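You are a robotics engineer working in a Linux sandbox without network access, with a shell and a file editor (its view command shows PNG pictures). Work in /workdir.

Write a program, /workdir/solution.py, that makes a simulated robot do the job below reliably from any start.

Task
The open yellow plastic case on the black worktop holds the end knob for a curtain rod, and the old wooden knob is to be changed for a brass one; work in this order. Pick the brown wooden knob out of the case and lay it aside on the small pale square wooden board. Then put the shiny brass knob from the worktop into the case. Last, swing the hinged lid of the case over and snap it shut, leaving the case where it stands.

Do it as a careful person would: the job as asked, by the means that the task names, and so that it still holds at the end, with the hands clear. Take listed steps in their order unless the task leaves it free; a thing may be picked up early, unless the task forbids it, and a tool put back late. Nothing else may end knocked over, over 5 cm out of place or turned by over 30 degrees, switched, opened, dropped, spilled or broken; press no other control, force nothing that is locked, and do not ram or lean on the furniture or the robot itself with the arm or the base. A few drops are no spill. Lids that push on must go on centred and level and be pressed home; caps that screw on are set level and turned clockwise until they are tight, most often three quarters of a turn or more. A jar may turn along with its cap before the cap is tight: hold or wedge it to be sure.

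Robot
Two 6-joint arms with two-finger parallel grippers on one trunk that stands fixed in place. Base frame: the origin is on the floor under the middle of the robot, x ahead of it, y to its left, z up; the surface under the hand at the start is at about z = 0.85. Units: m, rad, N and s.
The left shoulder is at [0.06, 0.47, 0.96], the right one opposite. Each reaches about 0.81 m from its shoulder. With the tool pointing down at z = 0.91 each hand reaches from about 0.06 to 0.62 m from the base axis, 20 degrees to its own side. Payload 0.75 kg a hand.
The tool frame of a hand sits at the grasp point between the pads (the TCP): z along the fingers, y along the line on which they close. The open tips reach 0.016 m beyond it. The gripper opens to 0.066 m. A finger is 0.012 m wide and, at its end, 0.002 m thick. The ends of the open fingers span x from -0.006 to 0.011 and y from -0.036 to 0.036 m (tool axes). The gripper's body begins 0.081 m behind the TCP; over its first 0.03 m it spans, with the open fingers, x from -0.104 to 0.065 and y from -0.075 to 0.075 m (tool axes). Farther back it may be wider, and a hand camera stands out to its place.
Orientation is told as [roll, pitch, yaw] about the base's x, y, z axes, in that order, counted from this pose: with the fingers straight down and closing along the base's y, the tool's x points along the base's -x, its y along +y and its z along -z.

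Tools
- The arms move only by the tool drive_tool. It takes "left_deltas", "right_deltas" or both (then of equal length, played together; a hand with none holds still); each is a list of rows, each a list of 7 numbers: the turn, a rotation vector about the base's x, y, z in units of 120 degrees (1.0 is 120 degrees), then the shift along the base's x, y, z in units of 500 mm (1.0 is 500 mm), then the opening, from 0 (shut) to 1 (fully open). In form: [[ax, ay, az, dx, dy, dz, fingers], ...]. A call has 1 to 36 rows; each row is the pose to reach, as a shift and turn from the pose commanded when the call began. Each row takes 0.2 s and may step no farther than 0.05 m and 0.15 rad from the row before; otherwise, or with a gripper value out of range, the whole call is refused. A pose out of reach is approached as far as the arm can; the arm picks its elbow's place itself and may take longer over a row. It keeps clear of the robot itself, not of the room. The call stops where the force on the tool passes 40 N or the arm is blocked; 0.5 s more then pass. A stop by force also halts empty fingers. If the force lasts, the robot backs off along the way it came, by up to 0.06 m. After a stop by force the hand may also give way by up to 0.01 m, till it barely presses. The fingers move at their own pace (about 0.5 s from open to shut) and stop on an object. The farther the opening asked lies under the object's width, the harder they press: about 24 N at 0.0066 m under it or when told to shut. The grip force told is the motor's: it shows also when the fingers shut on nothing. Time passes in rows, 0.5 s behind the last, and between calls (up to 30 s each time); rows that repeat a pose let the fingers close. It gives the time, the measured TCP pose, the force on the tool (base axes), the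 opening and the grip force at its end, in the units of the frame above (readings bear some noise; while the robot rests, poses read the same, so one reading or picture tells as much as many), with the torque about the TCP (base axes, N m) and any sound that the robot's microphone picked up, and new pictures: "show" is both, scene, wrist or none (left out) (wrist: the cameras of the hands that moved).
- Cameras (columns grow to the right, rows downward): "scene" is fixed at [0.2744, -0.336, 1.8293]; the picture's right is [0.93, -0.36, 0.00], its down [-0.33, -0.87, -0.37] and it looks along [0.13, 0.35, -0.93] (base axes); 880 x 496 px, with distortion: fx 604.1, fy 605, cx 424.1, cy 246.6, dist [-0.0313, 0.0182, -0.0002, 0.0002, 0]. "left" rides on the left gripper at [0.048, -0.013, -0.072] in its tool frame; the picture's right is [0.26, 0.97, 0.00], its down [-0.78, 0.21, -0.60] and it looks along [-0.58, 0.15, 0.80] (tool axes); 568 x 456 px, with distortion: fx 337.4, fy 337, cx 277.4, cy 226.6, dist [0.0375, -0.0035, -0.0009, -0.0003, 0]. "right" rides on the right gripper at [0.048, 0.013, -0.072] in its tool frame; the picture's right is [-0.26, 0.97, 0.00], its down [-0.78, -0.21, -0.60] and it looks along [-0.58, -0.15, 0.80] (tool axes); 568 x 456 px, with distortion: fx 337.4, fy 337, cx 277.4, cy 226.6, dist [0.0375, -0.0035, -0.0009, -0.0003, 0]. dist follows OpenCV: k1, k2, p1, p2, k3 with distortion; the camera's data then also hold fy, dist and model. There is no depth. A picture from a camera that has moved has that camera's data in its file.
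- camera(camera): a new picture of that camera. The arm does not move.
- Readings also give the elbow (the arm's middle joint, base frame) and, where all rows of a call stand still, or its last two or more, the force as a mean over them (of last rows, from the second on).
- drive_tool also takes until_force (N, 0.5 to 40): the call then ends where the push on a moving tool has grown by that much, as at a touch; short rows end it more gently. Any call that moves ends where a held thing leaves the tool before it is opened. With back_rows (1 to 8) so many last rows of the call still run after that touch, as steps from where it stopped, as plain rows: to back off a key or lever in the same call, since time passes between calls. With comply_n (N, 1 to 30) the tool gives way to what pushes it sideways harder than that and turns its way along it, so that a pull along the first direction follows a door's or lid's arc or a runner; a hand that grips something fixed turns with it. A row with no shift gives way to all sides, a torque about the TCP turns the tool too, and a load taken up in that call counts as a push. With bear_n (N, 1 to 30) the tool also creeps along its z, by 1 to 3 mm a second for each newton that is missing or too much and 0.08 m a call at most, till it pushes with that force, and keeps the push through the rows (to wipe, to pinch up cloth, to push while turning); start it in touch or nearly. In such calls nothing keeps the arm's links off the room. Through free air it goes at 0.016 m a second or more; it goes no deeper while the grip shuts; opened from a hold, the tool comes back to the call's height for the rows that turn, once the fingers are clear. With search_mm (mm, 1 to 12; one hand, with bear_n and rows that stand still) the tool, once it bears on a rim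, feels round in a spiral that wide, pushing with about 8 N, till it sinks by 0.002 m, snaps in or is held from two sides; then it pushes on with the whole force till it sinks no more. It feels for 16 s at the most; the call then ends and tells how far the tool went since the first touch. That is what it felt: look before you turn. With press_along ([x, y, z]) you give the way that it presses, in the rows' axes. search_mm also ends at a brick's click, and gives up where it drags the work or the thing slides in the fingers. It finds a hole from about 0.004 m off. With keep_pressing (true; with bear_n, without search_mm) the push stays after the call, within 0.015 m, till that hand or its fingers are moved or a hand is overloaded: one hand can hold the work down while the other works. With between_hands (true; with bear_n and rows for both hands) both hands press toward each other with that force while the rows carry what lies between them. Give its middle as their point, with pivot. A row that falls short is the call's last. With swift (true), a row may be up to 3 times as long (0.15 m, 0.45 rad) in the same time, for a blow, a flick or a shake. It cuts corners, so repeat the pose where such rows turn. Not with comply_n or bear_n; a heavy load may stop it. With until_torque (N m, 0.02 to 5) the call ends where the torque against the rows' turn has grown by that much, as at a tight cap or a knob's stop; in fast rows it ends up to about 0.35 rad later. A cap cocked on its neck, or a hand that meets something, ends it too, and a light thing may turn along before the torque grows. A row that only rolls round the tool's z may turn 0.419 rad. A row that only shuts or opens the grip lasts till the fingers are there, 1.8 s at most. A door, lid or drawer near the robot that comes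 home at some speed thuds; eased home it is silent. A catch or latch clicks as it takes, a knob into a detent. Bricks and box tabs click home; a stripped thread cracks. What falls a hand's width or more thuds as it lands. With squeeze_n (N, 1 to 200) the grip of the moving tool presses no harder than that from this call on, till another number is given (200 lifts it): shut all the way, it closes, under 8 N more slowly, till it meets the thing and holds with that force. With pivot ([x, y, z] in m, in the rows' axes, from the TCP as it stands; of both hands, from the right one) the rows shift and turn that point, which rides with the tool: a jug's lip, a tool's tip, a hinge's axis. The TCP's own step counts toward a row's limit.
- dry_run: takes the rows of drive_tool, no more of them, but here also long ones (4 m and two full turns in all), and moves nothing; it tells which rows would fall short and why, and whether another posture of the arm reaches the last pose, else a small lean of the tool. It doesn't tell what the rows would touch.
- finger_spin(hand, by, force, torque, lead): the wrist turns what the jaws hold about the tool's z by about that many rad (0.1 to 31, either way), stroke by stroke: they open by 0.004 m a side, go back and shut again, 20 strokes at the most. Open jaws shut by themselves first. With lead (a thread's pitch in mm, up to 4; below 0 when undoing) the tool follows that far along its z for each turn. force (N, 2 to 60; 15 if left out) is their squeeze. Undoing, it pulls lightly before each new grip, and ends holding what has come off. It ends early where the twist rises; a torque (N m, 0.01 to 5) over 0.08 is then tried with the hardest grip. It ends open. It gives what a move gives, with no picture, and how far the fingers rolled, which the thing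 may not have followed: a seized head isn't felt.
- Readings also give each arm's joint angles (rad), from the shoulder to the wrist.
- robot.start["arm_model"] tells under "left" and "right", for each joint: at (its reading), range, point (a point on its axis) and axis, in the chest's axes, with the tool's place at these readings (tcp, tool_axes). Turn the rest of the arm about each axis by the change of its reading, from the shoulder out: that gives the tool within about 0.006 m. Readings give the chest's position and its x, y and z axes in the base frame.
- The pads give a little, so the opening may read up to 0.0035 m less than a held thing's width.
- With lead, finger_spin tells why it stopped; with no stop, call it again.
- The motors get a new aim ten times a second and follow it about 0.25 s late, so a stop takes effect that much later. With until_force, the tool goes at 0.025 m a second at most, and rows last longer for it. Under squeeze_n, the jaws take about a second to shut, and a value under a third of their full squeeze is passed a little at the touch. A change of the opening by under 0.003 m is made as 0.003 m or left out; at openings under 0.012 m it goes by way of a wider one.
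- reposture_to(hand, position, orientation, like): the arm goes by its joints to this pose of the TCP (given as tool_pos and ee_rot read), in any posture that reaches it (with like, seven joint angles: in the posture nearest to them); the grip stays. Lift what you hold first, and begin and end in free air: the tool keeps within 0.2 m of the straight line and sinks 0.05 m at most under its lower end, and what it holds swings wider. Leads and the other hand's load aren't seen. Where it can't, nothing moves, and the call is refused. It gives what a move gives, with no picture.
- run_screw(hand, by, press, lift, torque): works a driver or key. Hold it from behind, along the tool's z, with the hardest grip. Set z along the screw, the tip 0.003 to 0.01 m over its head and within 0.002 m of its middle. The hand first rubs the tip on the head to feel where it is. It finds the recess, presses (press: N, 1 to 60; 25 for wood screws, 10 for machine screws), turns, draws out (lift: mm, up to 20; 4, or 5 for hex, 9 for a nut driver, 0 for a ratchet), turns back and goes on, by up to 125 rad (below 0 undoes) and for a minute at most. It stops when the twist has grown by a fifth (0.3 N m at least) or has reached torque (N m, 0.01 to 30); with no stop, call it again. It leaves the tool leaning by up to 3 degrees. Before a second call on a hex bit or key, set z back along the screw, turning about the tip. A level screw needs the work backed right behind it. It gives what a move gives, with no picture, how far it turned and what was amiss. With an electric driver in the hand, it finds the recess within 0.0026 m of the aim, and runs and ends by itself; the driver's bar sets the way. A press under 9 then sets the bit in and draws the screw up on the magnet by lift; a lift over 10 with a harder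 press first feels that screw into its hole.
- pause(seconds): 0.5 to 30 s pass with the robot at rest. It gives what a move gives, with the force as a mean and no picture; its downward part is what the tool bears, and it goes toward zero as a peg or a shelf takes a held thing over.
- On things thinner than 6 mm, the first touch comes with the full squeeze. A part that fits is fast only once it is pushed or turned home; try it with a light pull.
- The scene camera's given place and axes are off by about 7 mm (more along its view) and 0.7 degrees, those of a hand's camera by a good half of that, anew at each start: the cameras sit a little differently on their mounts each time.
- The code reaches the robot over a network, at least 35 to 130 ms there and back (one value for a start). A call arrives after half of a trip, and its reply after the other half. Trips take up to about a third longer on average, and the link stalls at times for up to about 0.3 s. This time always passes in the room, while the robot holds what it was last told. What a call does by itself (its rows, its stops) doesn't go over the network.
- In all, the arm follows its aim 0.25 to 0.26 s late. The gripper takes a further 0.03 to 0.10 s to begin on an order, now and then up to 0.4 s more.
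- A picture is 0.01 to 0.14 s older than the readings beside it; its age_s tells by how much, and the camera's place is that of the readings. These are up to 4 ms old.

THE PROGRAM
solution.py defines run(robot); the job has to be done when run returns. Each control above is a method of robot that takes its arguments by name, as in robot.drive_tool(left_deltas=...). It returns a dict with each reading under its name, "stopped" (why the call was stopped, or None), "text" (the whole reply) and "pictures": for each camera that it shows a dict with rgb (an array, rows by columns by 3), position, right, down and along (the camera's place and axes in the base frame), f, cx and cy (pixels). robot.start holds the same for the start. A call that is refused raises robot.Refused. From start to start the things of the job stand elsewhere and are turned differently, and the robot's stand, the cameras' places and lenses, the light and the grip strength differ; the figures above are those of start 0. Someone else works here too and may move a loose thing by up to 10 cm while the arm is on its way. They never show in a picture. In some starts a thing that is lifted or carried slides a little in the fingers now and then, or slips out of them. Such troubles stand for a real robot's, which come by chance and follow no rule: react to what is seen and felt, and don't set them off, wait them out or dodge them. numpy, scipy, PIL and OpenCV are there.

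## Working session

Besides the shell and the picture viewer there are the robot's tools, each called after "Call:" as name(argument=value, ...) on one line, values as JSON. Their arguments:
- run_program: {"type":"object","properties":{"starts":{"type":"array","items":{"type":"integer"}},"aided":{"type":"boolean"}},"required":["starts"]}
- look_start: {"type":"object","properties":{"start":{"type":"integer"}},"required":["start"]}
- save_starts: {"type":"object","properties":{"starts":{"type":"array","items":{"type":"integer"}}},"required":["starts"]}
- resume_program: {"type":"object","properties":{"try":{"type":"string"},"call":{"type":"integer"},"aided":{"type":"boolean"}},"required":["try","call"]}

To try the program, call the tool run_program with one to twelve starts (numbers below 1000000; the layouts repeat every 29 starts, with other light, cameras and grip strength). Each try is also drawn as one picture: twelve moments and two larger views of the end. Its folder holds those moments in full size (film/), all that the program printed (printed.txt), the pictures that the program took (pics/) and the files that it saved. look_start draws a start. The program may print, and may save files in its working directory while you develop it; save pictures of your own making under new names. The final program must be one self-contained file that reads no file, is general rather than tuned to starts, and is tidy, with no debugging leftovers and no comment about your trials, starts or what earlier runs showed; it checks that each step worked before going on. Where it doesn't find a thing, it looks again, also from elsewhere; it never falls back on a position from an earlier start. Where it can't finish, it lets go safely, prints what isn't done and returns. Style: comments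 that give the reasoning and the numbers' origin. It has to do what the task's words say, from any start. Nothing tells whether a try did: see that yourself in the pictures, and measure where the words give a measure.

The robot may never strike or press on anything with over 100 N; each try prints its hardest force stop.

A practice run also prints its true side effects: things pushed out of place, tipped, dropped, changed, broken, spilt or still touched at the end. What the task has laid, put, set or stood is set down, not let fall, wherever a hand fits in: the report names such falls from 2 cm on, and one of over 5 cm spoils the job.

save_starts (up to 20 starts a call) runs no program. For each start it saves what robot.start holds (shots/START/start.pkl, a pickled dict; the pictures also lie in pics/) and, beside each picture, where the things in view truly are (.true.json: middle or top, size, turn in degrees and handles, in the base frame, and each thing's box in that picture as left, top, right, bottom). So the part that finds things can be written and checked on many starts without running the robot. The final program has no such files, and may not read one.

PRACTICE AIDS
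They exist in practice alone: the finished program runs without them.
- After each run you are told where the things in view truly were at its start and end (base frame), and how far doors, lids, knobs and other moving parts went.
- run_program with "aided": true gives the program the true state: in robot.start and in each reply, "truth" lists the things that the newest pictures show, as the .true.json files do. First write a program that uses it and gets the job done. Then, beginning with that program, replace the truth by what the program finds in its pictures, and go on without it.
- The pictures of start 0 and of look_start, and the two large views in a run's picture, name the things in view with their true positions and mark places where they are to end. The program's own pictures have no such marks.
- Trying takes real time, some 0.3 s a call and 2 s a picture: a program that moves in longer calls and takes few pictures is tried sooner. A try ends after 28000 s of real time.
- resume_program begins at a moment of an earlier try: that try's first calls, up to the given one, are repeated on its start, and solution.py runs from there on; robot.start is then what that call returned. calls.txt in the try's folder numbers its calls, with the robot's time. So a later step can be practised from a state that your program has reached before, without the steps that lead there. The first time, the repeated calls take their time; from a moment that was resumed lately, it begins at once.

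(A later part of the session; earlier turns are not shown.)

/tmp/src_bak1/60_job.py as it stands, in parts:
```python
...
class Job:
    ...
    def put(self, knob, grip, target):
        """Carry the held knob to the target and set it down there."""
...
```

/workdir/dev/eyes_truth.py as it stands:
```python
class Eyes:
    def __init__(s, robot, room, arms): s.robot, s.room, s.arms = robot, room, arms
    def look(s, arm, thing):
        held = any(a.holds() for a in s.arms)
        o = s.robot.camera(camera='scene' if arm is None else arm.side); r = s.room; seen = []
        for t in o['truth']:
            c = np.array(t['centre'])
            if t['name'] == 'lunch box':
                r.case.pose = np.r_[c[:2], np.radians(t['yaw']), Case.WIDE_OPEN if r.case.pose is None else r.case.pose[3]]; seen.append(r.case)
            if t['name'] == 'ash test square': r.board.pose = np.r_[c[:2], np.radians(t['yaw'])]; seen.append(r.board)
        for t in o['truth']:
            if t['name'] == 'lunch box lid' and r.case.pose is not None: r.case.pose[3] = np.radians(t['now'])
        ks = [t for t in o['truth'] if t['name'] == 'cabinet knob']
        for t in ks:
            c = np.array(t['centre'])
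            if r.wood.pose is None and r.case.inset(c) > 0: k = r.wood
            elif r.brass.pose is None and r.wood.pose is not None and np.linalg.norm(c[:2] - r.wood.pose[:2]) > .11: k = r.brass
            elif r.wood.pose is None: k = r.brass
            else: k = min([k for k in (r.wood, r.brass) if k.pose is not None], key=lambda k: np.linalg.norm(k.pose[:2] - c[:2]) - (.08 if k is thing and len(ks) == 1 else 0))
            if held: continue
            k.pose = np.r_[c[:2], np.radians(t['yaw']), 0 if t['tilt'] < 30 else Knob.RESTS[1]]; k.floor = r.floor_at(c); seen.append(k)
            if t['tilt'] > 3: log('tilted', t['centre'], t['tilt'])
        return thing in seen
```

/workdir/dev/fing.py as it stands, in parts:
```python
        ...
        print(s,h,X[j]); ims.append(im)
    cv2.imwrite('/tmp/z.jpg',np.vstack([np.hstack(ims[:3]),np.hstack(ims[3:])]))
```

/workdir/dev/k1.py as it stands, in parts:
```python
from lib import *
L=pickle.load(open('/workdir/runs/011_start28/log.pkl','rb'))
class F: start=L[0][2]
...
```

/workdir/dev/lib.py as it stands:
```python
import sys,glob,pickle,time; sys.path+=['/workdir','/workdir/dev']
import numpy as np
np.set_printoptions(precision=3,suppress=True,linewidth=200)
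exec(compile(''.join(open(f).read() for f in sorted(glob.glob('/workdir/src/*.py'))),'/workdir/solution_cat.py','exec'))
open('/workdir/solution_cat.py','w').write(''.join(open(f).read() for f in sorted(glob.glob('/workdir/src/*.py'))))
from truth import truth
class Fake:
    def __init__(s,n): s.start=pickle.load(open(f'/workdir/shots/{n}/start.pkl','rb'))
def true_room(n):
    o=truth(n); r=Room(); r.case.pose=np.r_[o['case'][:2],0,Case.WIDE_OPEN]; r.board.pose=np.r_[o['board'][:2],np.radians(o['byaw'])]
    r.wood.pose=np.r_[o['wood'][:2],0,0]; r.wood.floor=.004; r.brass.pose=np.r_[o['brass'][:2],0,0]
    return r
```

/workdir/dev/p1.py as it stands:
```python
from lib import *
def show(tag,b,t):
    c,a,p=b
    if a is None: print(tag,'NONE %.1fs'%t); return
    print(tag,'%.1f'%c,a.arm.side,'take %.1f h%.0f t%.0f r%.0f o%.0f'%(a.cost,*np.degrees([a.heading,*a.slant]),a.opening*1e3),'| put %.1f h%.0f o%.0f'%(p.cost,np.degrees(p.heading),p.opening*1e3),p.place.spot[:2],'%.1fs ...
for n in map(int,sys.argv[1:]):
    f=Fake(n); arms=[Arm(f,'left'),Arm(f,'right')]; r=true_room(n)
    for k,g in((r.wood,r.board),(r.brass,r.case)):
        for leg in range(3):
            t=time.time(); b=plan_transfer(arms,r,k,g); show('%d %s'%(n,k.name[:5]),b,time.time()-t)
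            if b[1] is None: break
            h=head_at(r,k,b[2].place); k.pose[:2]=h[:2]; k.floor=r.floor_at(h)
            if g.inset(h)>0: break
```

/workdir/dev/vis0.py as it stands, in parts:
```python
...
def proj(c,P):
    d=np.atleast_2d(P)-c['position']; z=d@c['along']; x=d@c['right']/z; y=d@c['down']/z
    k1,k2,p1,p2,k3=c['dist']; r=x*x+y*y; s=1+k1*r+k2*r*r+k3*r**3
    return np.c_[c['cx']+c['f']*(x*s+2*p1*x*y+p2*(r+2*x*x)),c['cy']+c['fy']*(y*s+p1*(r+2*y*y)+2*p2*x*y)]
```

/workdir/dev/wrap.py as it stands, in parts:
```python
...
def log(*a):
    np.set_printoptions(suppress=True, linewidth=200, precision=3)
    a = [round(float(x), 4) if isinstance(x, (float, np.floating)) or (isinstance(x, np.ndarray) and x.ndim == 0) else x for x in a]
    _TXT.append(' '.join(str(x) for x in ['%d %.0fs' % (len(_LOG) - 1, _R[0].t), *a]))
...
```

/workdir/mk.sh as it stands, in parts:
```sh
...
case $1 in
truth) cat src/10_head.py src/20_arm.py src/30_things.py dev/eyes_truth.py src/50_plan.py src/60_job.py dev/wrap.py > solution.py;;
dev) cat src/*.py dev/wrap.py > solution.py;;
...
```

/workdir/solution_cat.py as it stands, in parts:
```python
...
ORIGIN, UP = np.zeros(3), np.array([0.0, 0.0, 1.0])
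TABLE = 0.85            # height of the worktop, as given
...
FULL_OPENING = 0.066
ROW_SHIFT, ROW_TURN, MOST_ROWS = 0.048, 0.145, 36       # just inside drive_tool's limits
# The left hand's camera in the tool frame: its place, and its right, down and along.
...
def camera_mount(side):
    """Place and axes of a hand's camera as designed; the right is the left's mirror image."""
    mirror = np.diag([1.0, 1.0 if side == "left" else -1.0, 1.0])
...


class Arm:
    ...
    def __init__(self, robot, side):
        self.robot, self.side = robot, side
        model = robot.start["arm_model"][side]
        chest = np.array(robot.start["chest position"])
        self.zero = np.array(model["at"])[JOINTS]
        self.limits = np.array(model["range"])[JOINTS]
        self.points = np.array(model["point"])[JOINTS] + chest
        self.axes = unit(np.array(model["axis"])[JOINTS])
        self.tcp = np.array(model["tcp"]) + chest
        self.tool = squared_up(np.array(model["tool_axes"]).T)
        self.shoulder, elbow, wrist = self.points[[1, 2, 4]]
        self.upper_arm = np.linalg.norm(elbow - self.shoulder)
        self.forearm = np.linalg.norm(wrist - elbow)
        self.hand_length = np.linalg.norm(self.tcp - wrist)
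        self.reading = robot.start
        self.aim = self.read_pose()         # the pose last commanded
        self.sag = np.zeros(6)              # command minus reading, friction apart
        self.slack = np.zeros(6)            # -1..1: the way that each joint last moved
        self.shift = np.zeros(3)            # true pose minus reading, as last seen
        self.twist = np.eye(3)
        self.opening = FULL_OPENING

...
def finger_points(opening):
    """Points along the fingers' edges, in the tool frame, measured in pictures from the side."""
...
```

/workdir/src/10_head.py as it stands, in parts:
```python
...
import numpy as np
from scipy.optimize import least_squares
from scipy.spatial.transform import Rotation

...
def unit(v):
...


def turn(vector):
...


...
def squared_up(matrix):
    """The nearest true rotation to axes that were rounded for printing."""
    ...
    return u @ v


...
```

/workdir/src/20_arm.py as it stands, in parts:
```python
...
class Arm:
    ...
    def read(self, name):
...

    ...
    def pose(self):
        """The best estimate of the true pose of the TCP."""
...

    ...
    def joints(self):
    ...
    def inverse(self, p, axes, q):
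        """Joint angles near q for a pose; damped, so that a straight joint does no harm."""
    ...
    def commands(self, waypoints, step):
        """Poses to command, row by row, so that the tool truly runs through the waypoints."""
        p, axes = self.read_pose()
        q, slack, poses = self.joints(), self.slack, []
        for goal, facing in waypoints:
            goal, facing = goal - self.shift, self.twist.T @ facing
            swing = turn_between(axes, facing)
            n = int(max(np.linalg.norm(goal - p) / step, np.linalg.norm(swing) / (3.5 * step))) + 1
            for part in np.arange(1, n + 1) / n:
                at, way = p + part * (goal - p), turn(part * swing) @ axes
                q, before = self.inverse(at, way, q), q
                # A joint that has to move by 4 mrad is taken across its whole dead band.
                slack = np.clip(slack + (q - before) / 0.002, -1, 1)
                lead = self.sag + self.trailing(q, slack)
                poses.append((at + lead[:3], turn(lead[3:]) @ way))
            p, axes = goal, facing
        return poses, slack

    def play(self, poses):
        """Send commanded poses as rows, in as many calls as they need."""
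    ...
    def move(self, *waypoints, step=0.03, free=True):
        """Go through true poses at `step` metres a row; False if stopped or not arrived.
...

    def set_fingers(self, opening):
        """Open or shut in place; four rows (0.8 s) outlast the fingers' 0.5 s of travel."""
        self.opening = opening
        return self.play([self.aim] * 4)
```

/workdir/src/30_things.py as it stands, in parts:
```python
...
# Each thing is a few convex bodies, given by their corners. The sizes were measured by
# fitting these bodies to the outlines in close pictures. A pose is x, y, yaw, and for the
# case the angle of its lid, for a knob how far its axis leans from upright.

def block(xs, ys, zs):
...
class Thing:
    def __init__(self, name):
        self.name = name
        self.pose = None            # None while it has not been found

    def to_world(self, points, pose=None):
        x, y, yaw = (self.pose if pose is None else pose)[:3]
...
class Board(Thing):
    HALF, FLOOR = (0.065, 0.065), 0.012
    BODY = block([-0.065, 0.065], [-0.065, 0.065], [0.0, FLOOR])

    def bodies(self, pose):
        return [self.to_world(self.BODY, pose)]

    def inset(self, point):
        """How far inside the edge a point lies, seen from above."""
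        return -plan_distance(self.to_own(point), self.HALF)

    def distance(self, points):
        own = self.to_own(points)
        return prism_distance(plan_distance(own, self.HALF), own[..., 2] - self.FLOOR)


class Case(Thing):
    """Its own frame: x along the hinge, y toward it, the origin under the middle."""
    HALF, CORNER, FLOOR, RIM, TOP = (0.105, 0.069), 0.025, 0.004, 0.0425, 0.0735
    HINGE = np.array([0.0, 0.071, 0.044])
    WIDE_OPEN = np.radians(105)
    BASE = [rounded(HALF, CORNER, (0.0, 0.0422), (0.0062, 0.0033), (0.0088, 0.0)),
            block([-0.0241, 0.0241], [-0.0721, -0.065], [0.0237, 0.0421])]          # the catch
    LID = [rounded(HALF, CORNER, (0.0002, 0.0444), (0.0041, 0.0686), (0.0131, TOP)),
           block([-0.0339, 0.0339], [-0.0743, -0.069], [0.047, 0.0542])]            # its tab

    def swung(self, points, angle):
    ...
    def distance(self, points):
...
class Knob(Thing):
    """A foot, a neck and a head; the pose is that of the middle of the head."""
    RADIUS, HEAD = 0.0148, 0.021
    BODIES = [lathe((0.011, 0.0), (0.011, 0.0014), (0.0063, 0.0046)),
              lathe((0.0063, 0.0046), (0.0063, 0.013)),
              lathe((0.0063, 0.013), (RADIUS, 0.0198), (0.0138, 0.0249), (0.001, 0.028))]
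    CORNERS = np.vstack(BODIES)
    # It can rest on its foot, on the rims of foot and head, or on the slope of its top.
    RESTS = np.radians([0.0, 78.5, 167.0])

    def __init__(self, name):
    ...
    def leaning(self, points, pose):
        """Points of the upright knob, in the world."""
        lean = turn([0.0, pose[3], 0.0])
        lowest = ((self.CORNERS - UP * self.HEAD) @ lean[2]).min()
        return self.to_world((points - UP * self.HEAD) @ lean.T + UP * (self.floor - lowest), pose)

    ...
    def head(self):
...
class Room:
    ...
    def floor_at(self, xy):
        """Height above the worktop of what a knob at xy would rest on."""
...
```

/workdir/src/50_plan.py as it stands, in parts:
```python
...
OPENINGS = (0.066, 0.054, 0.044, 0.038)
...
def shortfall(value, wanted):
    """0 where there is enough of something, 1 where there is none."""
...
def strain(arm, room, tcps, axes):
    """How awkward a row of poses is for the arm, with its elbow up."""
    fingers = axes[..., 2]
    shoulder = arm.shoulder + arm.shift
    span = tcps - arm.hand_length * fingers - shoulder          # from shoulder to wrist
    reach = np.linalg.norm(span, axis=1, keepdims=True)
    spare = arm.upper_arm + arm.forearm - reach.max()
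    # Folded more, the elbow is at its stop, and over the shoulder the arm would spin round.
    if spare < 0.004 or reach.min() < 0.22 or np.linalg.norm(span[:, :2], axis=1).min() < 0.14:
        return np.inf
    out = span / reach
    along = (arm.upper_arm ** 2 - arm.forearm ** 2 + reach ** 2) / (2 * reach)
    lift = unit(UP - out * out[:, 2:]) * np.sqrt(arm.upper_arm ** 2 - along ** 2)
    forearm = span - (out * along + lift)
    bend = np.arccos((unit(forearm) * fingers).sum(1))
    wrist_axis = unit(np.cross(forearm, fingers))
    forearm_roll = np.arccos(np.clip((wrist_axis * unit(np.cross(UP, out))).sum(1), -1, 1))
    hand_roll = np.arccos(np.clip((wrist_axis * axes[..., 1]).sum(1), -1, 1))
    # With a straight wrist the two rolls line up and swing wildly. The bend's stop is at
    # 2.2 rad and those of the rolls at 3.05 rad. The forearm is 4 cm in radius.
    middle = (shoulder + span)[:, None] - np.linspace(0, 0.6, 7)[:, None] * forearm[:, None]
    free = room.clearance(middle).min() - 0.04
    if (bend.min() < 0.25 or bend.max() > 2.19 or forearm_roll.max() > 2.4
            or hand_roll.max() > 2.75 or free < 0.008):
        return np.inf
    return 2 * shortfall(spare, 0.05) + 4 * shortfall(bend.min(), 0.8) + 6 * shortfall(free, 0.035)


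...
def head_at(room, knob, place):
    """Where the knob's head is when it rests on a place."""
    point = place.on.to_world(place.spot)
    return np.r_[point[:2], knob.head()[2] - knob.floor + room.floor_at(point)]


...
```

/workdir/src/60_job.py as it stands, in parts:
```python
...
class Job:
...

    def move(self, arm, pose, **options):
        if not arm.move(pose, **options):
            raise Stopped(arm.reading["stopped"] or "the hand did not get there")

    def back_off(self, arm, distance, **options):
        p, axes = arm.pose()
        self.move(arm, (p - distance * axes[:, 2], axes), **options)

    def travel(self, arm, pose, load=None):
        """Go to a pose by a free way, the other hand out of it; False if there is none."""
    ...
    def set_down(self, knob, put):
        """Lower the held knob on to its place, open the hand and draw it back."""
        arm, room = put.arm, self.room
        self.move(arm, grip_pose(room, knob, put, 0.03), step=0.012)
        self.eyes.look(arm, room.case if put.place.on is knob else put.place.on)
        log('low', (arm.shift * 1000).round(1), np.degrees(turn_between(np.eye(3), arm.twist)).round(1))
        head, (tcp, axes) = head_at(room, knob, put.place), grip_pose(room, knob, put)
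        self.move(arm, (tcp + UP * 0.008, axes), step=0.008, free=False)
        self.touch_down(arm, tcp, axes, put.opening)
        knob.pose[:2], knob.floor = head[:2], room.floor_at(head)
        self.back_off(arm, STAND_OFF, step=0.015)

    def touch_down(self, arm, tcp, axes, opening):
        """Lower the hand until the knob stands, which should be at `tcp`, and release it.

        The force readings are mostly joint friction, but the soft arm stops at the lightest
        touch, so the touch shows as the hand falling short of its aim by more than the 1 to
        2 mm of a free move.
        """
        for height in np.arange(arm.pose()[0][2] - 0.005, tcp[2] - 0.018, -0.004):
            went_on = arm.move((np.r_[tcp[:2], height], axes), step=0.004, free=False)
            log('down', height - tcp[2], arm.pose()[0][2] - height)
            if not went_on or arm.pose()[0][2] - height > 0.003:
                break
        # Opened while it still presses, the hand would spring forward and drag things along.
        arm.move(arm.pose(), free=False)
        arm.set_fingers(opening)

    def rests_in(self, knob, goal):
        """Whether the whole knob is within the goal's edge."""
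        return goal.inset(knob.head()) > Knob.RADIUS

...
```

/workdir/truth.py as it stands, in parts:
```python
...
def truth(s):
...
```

```bash
cd /workdir; python3 - <<'E'
def sub(f,*prs):
    s=open(f).read()
    for a,b in prs:
        assert a in s,(f,a)
        s=s.replace(a,b)
    open(f,'w').write(s)
sub('src/20_arm.py',
('''        q, slack, poses = self.joints(), self.slack, []
''','''        q, slack, poses = self.inverse(p, axes, self.joints()), self.slack, []
'''),
('''    def set_fingers(''','''    def nudge(self, shift):
        """Shift the command alone, whatever the hand does."""
        return self.play([(self.aim[0] + shift, self.aim[1])] * 2)

    def set_fingers('''))
sub('src/50_plan.py',
('''    return 2 * shortfall(spare, 0.05) +''','''    # Near full stretch, friction in the shoulder makes small moves go astray.
    return 7 * shortfall(spare, 0.045) +'''),
('''knob.head()[2] - knob.floor + room.floor_at(point)]''','''knob.head()[2] - knob.pose[4] + room.floor_at(point)]'''))
s=open('src/60_job.py').read()
a=s.index('    def touch_down('); b=s.index('    def rests_in(')
s=s[:a]+'''    def touch_down(self, arm, expected, opening):
        """Lower the hand until the knob stands, at about the expected height, and release it.

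        The force readings are mostly joint friction, but the soft arm stops at the lightest
        touch, so the touch shows as the hand no longer following its command. Friction alone
        can hold it up for 25 mm of command, so a halt far too high has to last that long.
        """
        height, ahead = arm.pose()[0][2], 0.0
        while height > expected - 0.015 and ahead < np.clip(1.5 * (height - expected), 0.004, 0.03):
            if not arm.nudge(-0.004 * UP):
                ahead = 0.0
                break
            height, before = arm.pose()[0][2], height
            ahead = 0.0 if before - height > 0.003 else ahead + 0.004 - (before - height)
            log('down', height - expected, ahead)
        # Opened while it still presses, the hand would spring forward and drag things along.
        arm.nudge(ahead * UP)
        arm.set_fingers(opening)

'''+s[b:]
open('src/60_job.py','w').write(s)
sub('src/60_job.py',
('''        self.move(arm, (tcp + UP * 0.008, axes), step=0.008, free=False)
        self.touch_down(arm, tcp, axes, put.opening)
        knob.pose[:2], knob.floor = head[:2], room.floor_at(head)
''','''        # The last stretch is straight down, so that every joint has taken up its friction.
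        self.move(arm, (tcp + UP * 0.016, axes), (tcp + UP * 0.006, axes), step=0.006, free=False)
        self.touch_down(arm, tcp[2], put.opening)
        knob.pose[[0, 1, 4]] = *head[:2], room.floor_at(head)
'''),
('''    def move(self, arm, pose, **options):
        if not arm.move(pose, **options):''','''    def move(self, arm, *poses, **options):
        if not arm.move(*poses, **options):'''),
('''            p, axes = arm.pose()
            resting = np.r_[p[:2], TABLE + self.room.floor_at(p) + Knob.HEAD]
            self.touch_down(arm, resting, axes, OPENINGS[-1])
''','''            self.touch_down(arm, TABLE + self.room.floor_at(arm.pose()[0]) + Knob.HEAD, OPENINGS[-1])
'''))
sub('src/30_things.py',
('''# fitting these bodies to the outlines in close pictures. A pose is x, y, yaw, and for the
# case the angle of its lid, for a knob how far its axis leans from upright.''',
'''# fitting these bodies to the outlines in close pictures. A pose is x, y, yaw; for the case
# there follows the angle of its lid, for a knob how far its axis leans from upright and
# the height above the worktop of what it rests on.'''),
('''    def __init__(self, name):
        super().__init__(name)
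        self.floor = 0.0            # height above the worktop of what it rests on

''',''),
('UP * (self.floor - lowest)','UP * (pose[4] - lowest)'),
('''    BODY = block([-0.065, 0.065], [-0.065, 0.065], [0.0, FLOOR])
''','''    FACE = block([-0.065, 0.065], [-0.065, 0.065], [0.0115, FLOOR])     # its sides look dark
'''),
('self.to_world(self.BODY, pose)','self.to_world(self.FACE, pose)'))
sub('dev/lib.py',("r.wood.pose=np.r_[o['wood'][:2],0,0]; r.wood.floor=.004; r.brass.pose=np.r_[o['brass'][:2],0,0]","r.wood.pose=np.r_[o['wood'][:2],0,0,.004]; r.brass.pose=np.r_[o['brass'][:2],0,0,0]"))
sub('dev/p1.py',("k.floor=r.floor_at(h)","k.pose[4]=r.floor_at(h)"))
sub('dev/eyes_truth.py',("else Knob.RESTS[1]]; k.floor = r.floor_at(c); seen","else Knob.RESTS[1], r.floor_at(c)]; seen"),("            if t['tilt'] > 3: log('tilted', t['centre'], t['tilt'])\n",""))
E
cat > dev/cstat.py <<'E'
from lib import *
from vis0 import proj
import os
def lc(rgb,b=1.):
    r,g,bl=np.log(cv2.GaussianBlur(rgb.astype(np.float32),(0,0),b)+6).transpose(2,0,1); return np.dstack([g,r-g,g-bl])
R={'wood':[],'brass':[],'board':[],'case':[],'grey':[]}
ids=sorted(int(d) for d in os.listdir('/workdir/shots') if d.isdigit())
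for n in ids:
    c=Fake(n).start['pictures']['scene']; o=truth(n); C=lc(c['rgb'])
    P=proj(c,block(np.linspace(.3,.7,20),np.linspace(-.4,.4,30),[.85])); ok=(P>0).all(1)&(P[:,0]<C.shape[1]-1)&(P[:,1]<C.shape[0]-1); P=P[ok].astype(int)
    g=np.median(C[P[:,1],P[:,0]],0); R['grey'].append(np.r_[g,np.median(C.reshape(-1,3),0)-g]); C=C-g
    for k in('wood','brass','board','case'):
        if k not in o: continue
        p=proj(c,o[k]+[.05 if k=='case' else 0,0,.005])[0].round().astype(int)
        if not(12<p[0]<C.shape[1]-12 and 12<p[1]<C.shape[0]-12): continue
        W=C[p[1]-10:p[1]+11,p[0]-10:p[0]+11].reshape(-1,3)
        if k=='wood': W=W[np.argsort(-W[:,1])[:60]]
        if k=='brass':
            W=W[np.argsort(-W[:,2])[:60]]
        R[k].append(np.median(W,0))
for k,v in R.items(): print(k,len(v),'\n',np.percentile(v,[0,5,25,50,75,95,100],axis=0).T)
for k in('wood','brass','case'): v=np.array(R[k]); print(k,np.percentile(v[:,1]/v[:,2],[0,5,25,50,75,95,100]))
E
cd dev; python3 cstat.py
```

```text
wood 80 
 [[-0.034  0.248  0.571  0.625  0.656  0.713  0.815]
 [ 0.212  0.23   0.253  0.261  0.272  0.296  0.333]
 [ 0.244  0.299  0.333  0.359  0.391  0.586  0.731]]
brass 79 
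 [[-0.381 -0.25  -0.03   0.138  0.444  0.65   0.828]
 [ 0.151  0.162  0.186  0.2    0.206  0.231  0.303]
 [ 0.379  0.49   0.572  0.605  0.669  1.024  1.36 ]]
board 80 
 [[ 0.134  0.874  0.948  0.977  1.018  1.073  1.158]
 [ 0.005  0.052  0.058  0.062  0.065  0.069  0.077]
 [-0.047  0.044  0.056  0.06   0.07   0.082  0.095]]
case 80 
 [[0.819 0.872 0.934 0.97  0.999 1.046 1.101]
 [0.136 0.145 0.153 0.16  0.166 0.172 0.173]
 [0.445 0.487 0.595 0.667 0.759 0.815 0.859]]
grey 80 
 [[ 3.835  4.057  4.133  4.186  4.237  4.331  4.415]
 [-0.118 -0.08  -0.05  -0.035 -0.01   0.023  0.248]
 [ 0.037  0.069  0.088  0.101  0.126  0.17   0.278]
 [-0.159 -0.117 -0.093 -0.061 -0.009  0.051  0.121]
 [-0.006 -0.004 -0.002 -0.001  0.001  0.003  0.027]
 [-0.03  -0.018 -0.012 -0.008 -0.004 -0.001  0.01 ]]
wood [0.433 0.495 0.684 0.748 0.771 0.84  0.878]
brass [0.2   0.212 0.316 0.327 0.336 0.345 0.399]
case [0.18  0.197 0.218 0.24  0.263 0.3   0.322]
```

```bash
cd /workdir; cat > src/40_vision.py <<'E'
# -------------------------------------------------------------------------------- seeing
# A colour is the logarithms of green, red/green and green/blue, counted from the worktop's
# own, so that neither shadows nor a camera's tint change the two hues. Measured hues:
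# case (0.16, 0.45 to 1.2), wood (0.26, 0.35), brass (0.2, 0.6), board (0.06, 0.06).

def log_colours(rgb):
    red, green, blue = np.moveaxis(np.log(rgb + 6), -1, 0)
    return np.stack([green, red - green, green - blue], -1)


def ramp(value, low, high):
    return np.clip((value - low) / (high - low), 0, 1)


def likeness(thing, colours):
    """0 to 1: how well the colours suit the thing."""
    _, red, yellow = np.moveaxis(colours, -1, 0)
    if isinstance(thing, Board):
        return ramp(np.abs(red - 0.06), 0.14, 0.08) * ramp(np.abs(yellow - 0.06), 0.3, 0.18)
    if isinstance(thing, Case):
        return ramp(yellow, 0.2, 0.4) * ramp(red - 0.4 * yellow, 0.06, 0.0)
    if thing.name.startswith("wood"):
        return ramp(red, 0.08, 0.16) * ramp(red - 0.3 * yellow, -0.03, 0.05)
    return ramp(yellow, 0.12, 0.3) * ramp(red, 0.0, 0.08) * ramp(red - 0.5 * yellow, 0.08, 0.0)


def border(thing, inside, outside):
    """0 to 1: how well two colours suit the two sides of the thing's outline."""
    step = inside - outside
    if isinstance(thing, Board):
        contrast = ramp(step[..., 0], 0.1, 0.4)
    elif isinstance(thing, Case):
        contrast = ramp(step[..., 2], 0.05, 0.25)
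    else:
        # Brass mirrors the yellow case, so any change counts; most, one to a foreign colour.
        contrast = ramp(np.linalg.norm(step / [0.3, 0.1, 0.25], axis=-1), 0.2, 1.0)
        contrast *= 1 - 0.3 * likeness(thing, outside)
    return contrast * likeness(thing, inside)


def silhouette(body, eye):
    """The edges that bound a convex body as seen from the eye, as pairs of corner numbers.

    They run so that the cross product of the two lines of sight points out of the body.
    """
    hull = ConvexHull(body)
    facing = hull.equations @ np.r_[eye, 1] > 0
    face, opposite = np.nonzero(facing[:, None] & ~facing[hull.neighbors])
    edges = np.c_[hull.simplices[face, opposite - 1], hull.simplices[face, opposite - 2]]
    inward = edge_planes(body, edges, eye) @ (body.mean(0) - eye) > 0
    return np.where(inward[:, None], edges[:, ::-1], edges)


def edge_planes(corners, edges, eye):
    return unit(np.cross(corners[edges[:, 0]] - eye, corners[edges[:, 1]] - eye))


def outline(bodies, eye, spacing):
    """Points `spacing` rad apart on the common outline of some bodies, and the edge of each."""
    rims = [silhouette(body, eye) for body in bodies]
    planes = [edge_planes(body, rim, eye) for body, rim in zip(bodies, rims)]
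    firsts = np.cumsum([0] + [len(body) for body in bodies])
    edges = np.vstack([rim + first for rim, first in zip(rims, firsts)])
    ends = np.vstack(bodies)[edges] - eye
    spans = np.linalg.norm(unit(ends[:, 0]) - unit(ends[:, 1]), axis=1)
    along = np.interp(np.arange(spacing / 2, spans.sum(), spacing),
                      np.r_[0, np.cumsum(spans)], np.arange(len(spans) + 1))
    which, part = along.astype(int), along % 1
    # Even steps in the picture are longer toward the far end of an edge.
    weights = np.c_[1 - part, part] / np.linalg.norm(ends[which], axis=-1)
    sights = (ends[which] * weights[..., None]).sum(1) / weights.sum(1, keepdims=True)
    covered = np.any([(unit(sights) @ normals.T < -1e-5).all(1) for normals in planes], axis=0)
    return eye + sights[~covered], edges[which][~covered]


Fit = namedtuple("Fit", "poses error support samples")


class View:
    """A picture and where it was taken from.

    An `error` is what that place is wrong by: a shift, and a turn about the pivot.
    """

    def __init__(self, picture, grey):
        self.picture = picture
        self.rgb = cv2.GaussianBlur(picture["rgb"].astype(np.float32), (0, 0), 0.9)
        self.grey, self.focus = grey, picture["f"]
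        self.eye = self.pivot = np.array(picture["position"])
        self.axes = squared_up(np.c_[picture["right"], picture["down"], picture["along"]])
        # The fixed camera defines the frame; only its height shows, in the size of things.
        self.doubt = np.array([0.0, 0.0, 0.008, 0.0, 0.0, 0.0])
        self.clear = np.zeros(self.rgb.shape[:2], np.uint8)         # 1 where the room is seen
        self.clear[2:-2, 2:-2] = 1

    def place(self, error):
        spin = turn(error[3:])
        return self.pivot + error[:3] + spin @ (self.eye - self.pivot), spin @ self.axes

    def pixels(self, sights):
        """Where lines of sight, in the camera's axes, meet the picture; far off if behind it."""
        k1, k2, p1, p2, k3 = self.picture["dist"]
        x, y = np.moveaxis(sights[..., :2] / np.maximum(sights[..., 2:], 1e-4), -1, 0)
        square = np.minimum(x * x + y * y, 2.0)
        radial = 1 + square * (k1 + square * (k2 + square * k3))
        x, y = (x * radial + p1 * 2 * x * y + p2 * (square + 2 * np.minimum(x * x, 2.0)),
                y * radial + p2 * 2 * x * y + p1 * (square + 2 * np.minimum(y * y, 2.0)))
        return np.stack([self.picture["cx"] + self.focus * x, self.picture["cy"] + self.picture["fy"] * y], -1)

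    def project(self, points, error):
        eye, axes = self.place(error)
        return self.pixels((points - eye) @ axes)

    def sample(self, pixels):
        """The RGB values at a table of pixels, and whether the room is seen there."""
        where = np.clip(pixels, -10, 2000).astype(np.float32)
        return (cv2.remap(self.rgb, where, None, cv2.INTER_LINEAR),
                cv2.remap(self.clear, where, None, cv2.INTER_NEAREST) > 0)

    def colours(self, rgb):
        return log_colours(rgb) - self.grey

    def blank_out(self, body, margin):
        """Mark what a convex body hides, and `margin` pixels round it, as not seen."""
        points, _ = outline([body], self.eye, 0.02)
        sights = (points - self.eye) @ self.axes
        ahead = sights[:, 2] > 0.2 * np.linalg.norm(sights, axis=1)
        if ahead.any():
            hull = cv2.convexHull(self.pixels(sights[ahead]).round().astype(np.int32))
            cv2.fillConvexPoly(self.clear, hull, 0)
            cv2.polylines(self.clear, [hull], True, 0, 2 * margin + 1)

    def find_edges(self, thing, pose, error, reach, cover):
        """Search across the thing's expected outline, `reach` pixels either way, for its border.

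        Returns, for every point of the outline that should be visible, its edge, the line of
        sight to the best border there, and how good that is.
        """
        eye, axes = self.place(error)
        bodies = thing.bodies(pose)
        size = thing.SIZE / np.linalg.norm(bodies[0].mean(0) - eye)
        points, edges = outline(bodies, eye, np.clip(size / 20, 2 / self.focus, 8 / self.focus))
        if cover is not None and len(points):
            path = points[:, None] + unit(eye - points)[:, None] * np.arange(0.004, 0.2, 0.003)[:, None]
            free = cover.distance(path).min(1) > 0.0005
            points, edges = points[free], edges[free]
        if not len(points):
            return edges, points, np.zeros(0)
        step = max(reach / 12, 0.5)
        wide, narrow = int(2.5 / step) + 1, int(0.6 / step) + 1
        offsets = np.arange(-round(reach / step) - wide, round(reach / step) + wide + 1) * step
        outward = edge_planes(np.vstack(bodies), edges, eye)
        sights = (unit(points - eye)[:, None] + outward[:, None] * offsets[:, None] / self.focus) @ axes
        rgb, seen = self.sample(self.pixels(sights))
        colours, at = self.colours(rgb), np.arange(wide, len(offsets) - wide)
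        seen = seen[:, at - wide] & seen[:, at + wide]
        quality = border(thing, colours[:, at - wide], colours[:, at + wide]) * seen
        sharpness = np.linalg.norm(rgb[:, at - narrow] - rgb[:, at + narrow], axis=-1)
        best = (quality * np.sqrt(sharpness) / (1 + (offsets[at] / reach) ** 2)).argmax(1)
        rows = np.flatnonzero(seen[:, len(at) // 2])
        return edges[rows], unit(sights[rows, at[best[rows]]]), quality[rows, best[rows]]

    def fit(self, guesses, error, reaches, case=None):
        """Adjust the poses of some things, and the camera's error, to the picture.

        `guesses` gives each thing's pose and the doubt in it. The search narrows from one of
        the `reaches` to the next. The support of a thing is the share of its outline found.
        """
        things = list(guesses)
        cuts = np.cumsum([6] + [len(guesses[thing][0]) for thing in things])[:-1]
        state = np.concatenate([error] + [guesses[thing][0] for thing in things])
        prior = np.r_[np.zeros(6), state[6:]]
        doubt = np.concatenate([self.doubt] + [guesses[thing][1] for thing in things])
        moves = np.diag(doubt)[doubt > 0]

        def gaps(state, found):
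            error, *poses = np.split(state, cuts)
            eye, axes = self.place(error)
            return [(edge_planes(np.vstack(thing.bodies(pose)), edges, eye) @ axes * sights).sum(1) * self.focus
                    for thing, pose, (edges, sights, _) in zip(things, poses, found)]

        for reach in reaches:
            error, *poses = np.split(state, cuts)
            found = [self.find_edges(thing, pose, error, reach, case if isinstance(thing, Knob) else None)
                     for thing, pose in zip(things, poses)]
            quality = np.concatenate([part[2] for part in found])
            gap = np.concatenate(gaps(state, found))
            slopes = np.array([np.concatenate(gaps(state + 0.01 * move, found)) - gap for move in moves]).T / 0.01
            strayed, change = ((state - prior)[doubt > 0] / doubt[doubt > 0]), np.zeros(len(moves))
            # Least squares that heeds a point the less the worse it fits. Neighbouring points
            # err together, so each is trusted to 2 pixels only, or to a third of the reach.
            for scale in reach / np.array([1.0, 2.0, 3.0, 4.0, 4.0]):
                weights = quality / (1 + ((gap + slopes @ change) / scale) ** 2) ** 2 / max(2.0, reach / 3) ** 2
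                change = -np.linalg.solve(slopes.T * weights @ slopes + np.eye(len(moves)),
                                          slopes.T * weights @ gap + strayed)
            state = state + change @ moves
        support = {thing: (part[2] * np.exp(-(gap / 1.5) ** 2)).sum() / max(len(gap), 1)
                   for thing, part, gap in zip(things, found, gaps(state, found))}
        error, *poses = np.split(state, cuts)
        return Fit(dict(zip(things, poses)), error, support,
                   {thing: len(part[2]) for thing, part in zip(things, found)})
E
python3 - <<'E'
def sub(f,*prs):
    s=open(f).read()
    for a,b in prs:
        assert a in s,(f,a)
        s=s.replace(a,b)
    open(f,'w').write(s)
sub('/workdir/src/10_head.py',('from scipy.optimize import least_squares\n','from scipy.spatial import ConvexHull\n'))
sub('/workdir/src/30_things.py',("HALF, FLOOR = (0.065, 0.065), 0.012","HALF, SIZE, FLOOR = (0.065, 0.065), 0.13, 0.012"),
("    HALF, CORNER, FLOOR, RIM, TOP = (0.105, 0.069), 0.025, 0.004, 0.0425, 0.0735","    HALF, SIZE, CORNER = (0.105, 0.069), 0.17, 0.025\n    FLOOR, RIM, TOP = 0.004, 0.0425, 0.0735"),
("RADIUS, HEAD = 0.0148, 0.021","RADIUS, SIZE, HEAD = 0.0148, 0.03, 0.021"))
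E
cat > dev/fm.py <<'E'
# mean darkness in hand pictures by finger opening: shows the true finger region
from lib import *
from collections import defaultdict
G=defaultdict(list)
for d in glob.glob('/workdir/runs/0[01][891]_start*'):
    L=pickle.load(open(d+'/log.pkl','rb')); last=L[0][2]
    for n,k,o in L:
        if n=='drive_tool': last=o
        if n=='camera' and k['camera']=='left' and d.endswith('011_start28'):
            w=last['left_width']; G[round(w*100)].append((o['pictures']['left'],w,last))
ims=[]
for w in sorted(G):
    c,width,last=G[w][len(G[w])//2]; im=np.max([g[0]['rgb'] for g in G[w]],0); im=(255*(im[...,::-1]/255.)**.6).astype(np.uint8).copy()
    v=View(c,np.zeros(3)); v.eye,v.axes=camera_mount('left')
    P=finger_points(width)
    for b in (P[:len(P)//2],P[len(P)//2:]): v.blank_out(b,1)
    cs,_=cv2.findContours(v.clear,cv2.RETR_LIST,cv2.CHAIN_APPROX_NONE); cv2.drawContours(im,cs,-1,(0,0,255),1); cv2.putText(im,str(width),(5,20),0,.7,(0,255,255),2); ims.append(im)
cv2.imwrite('/tmp/z.jpg',np.vstack([np.hstack(ims[:2]),np.hstack(ims[2:4])])); print(sorted(G))
E
cd dev; python3 fm.py
```

```text
[0, 3, 4, 7]
```

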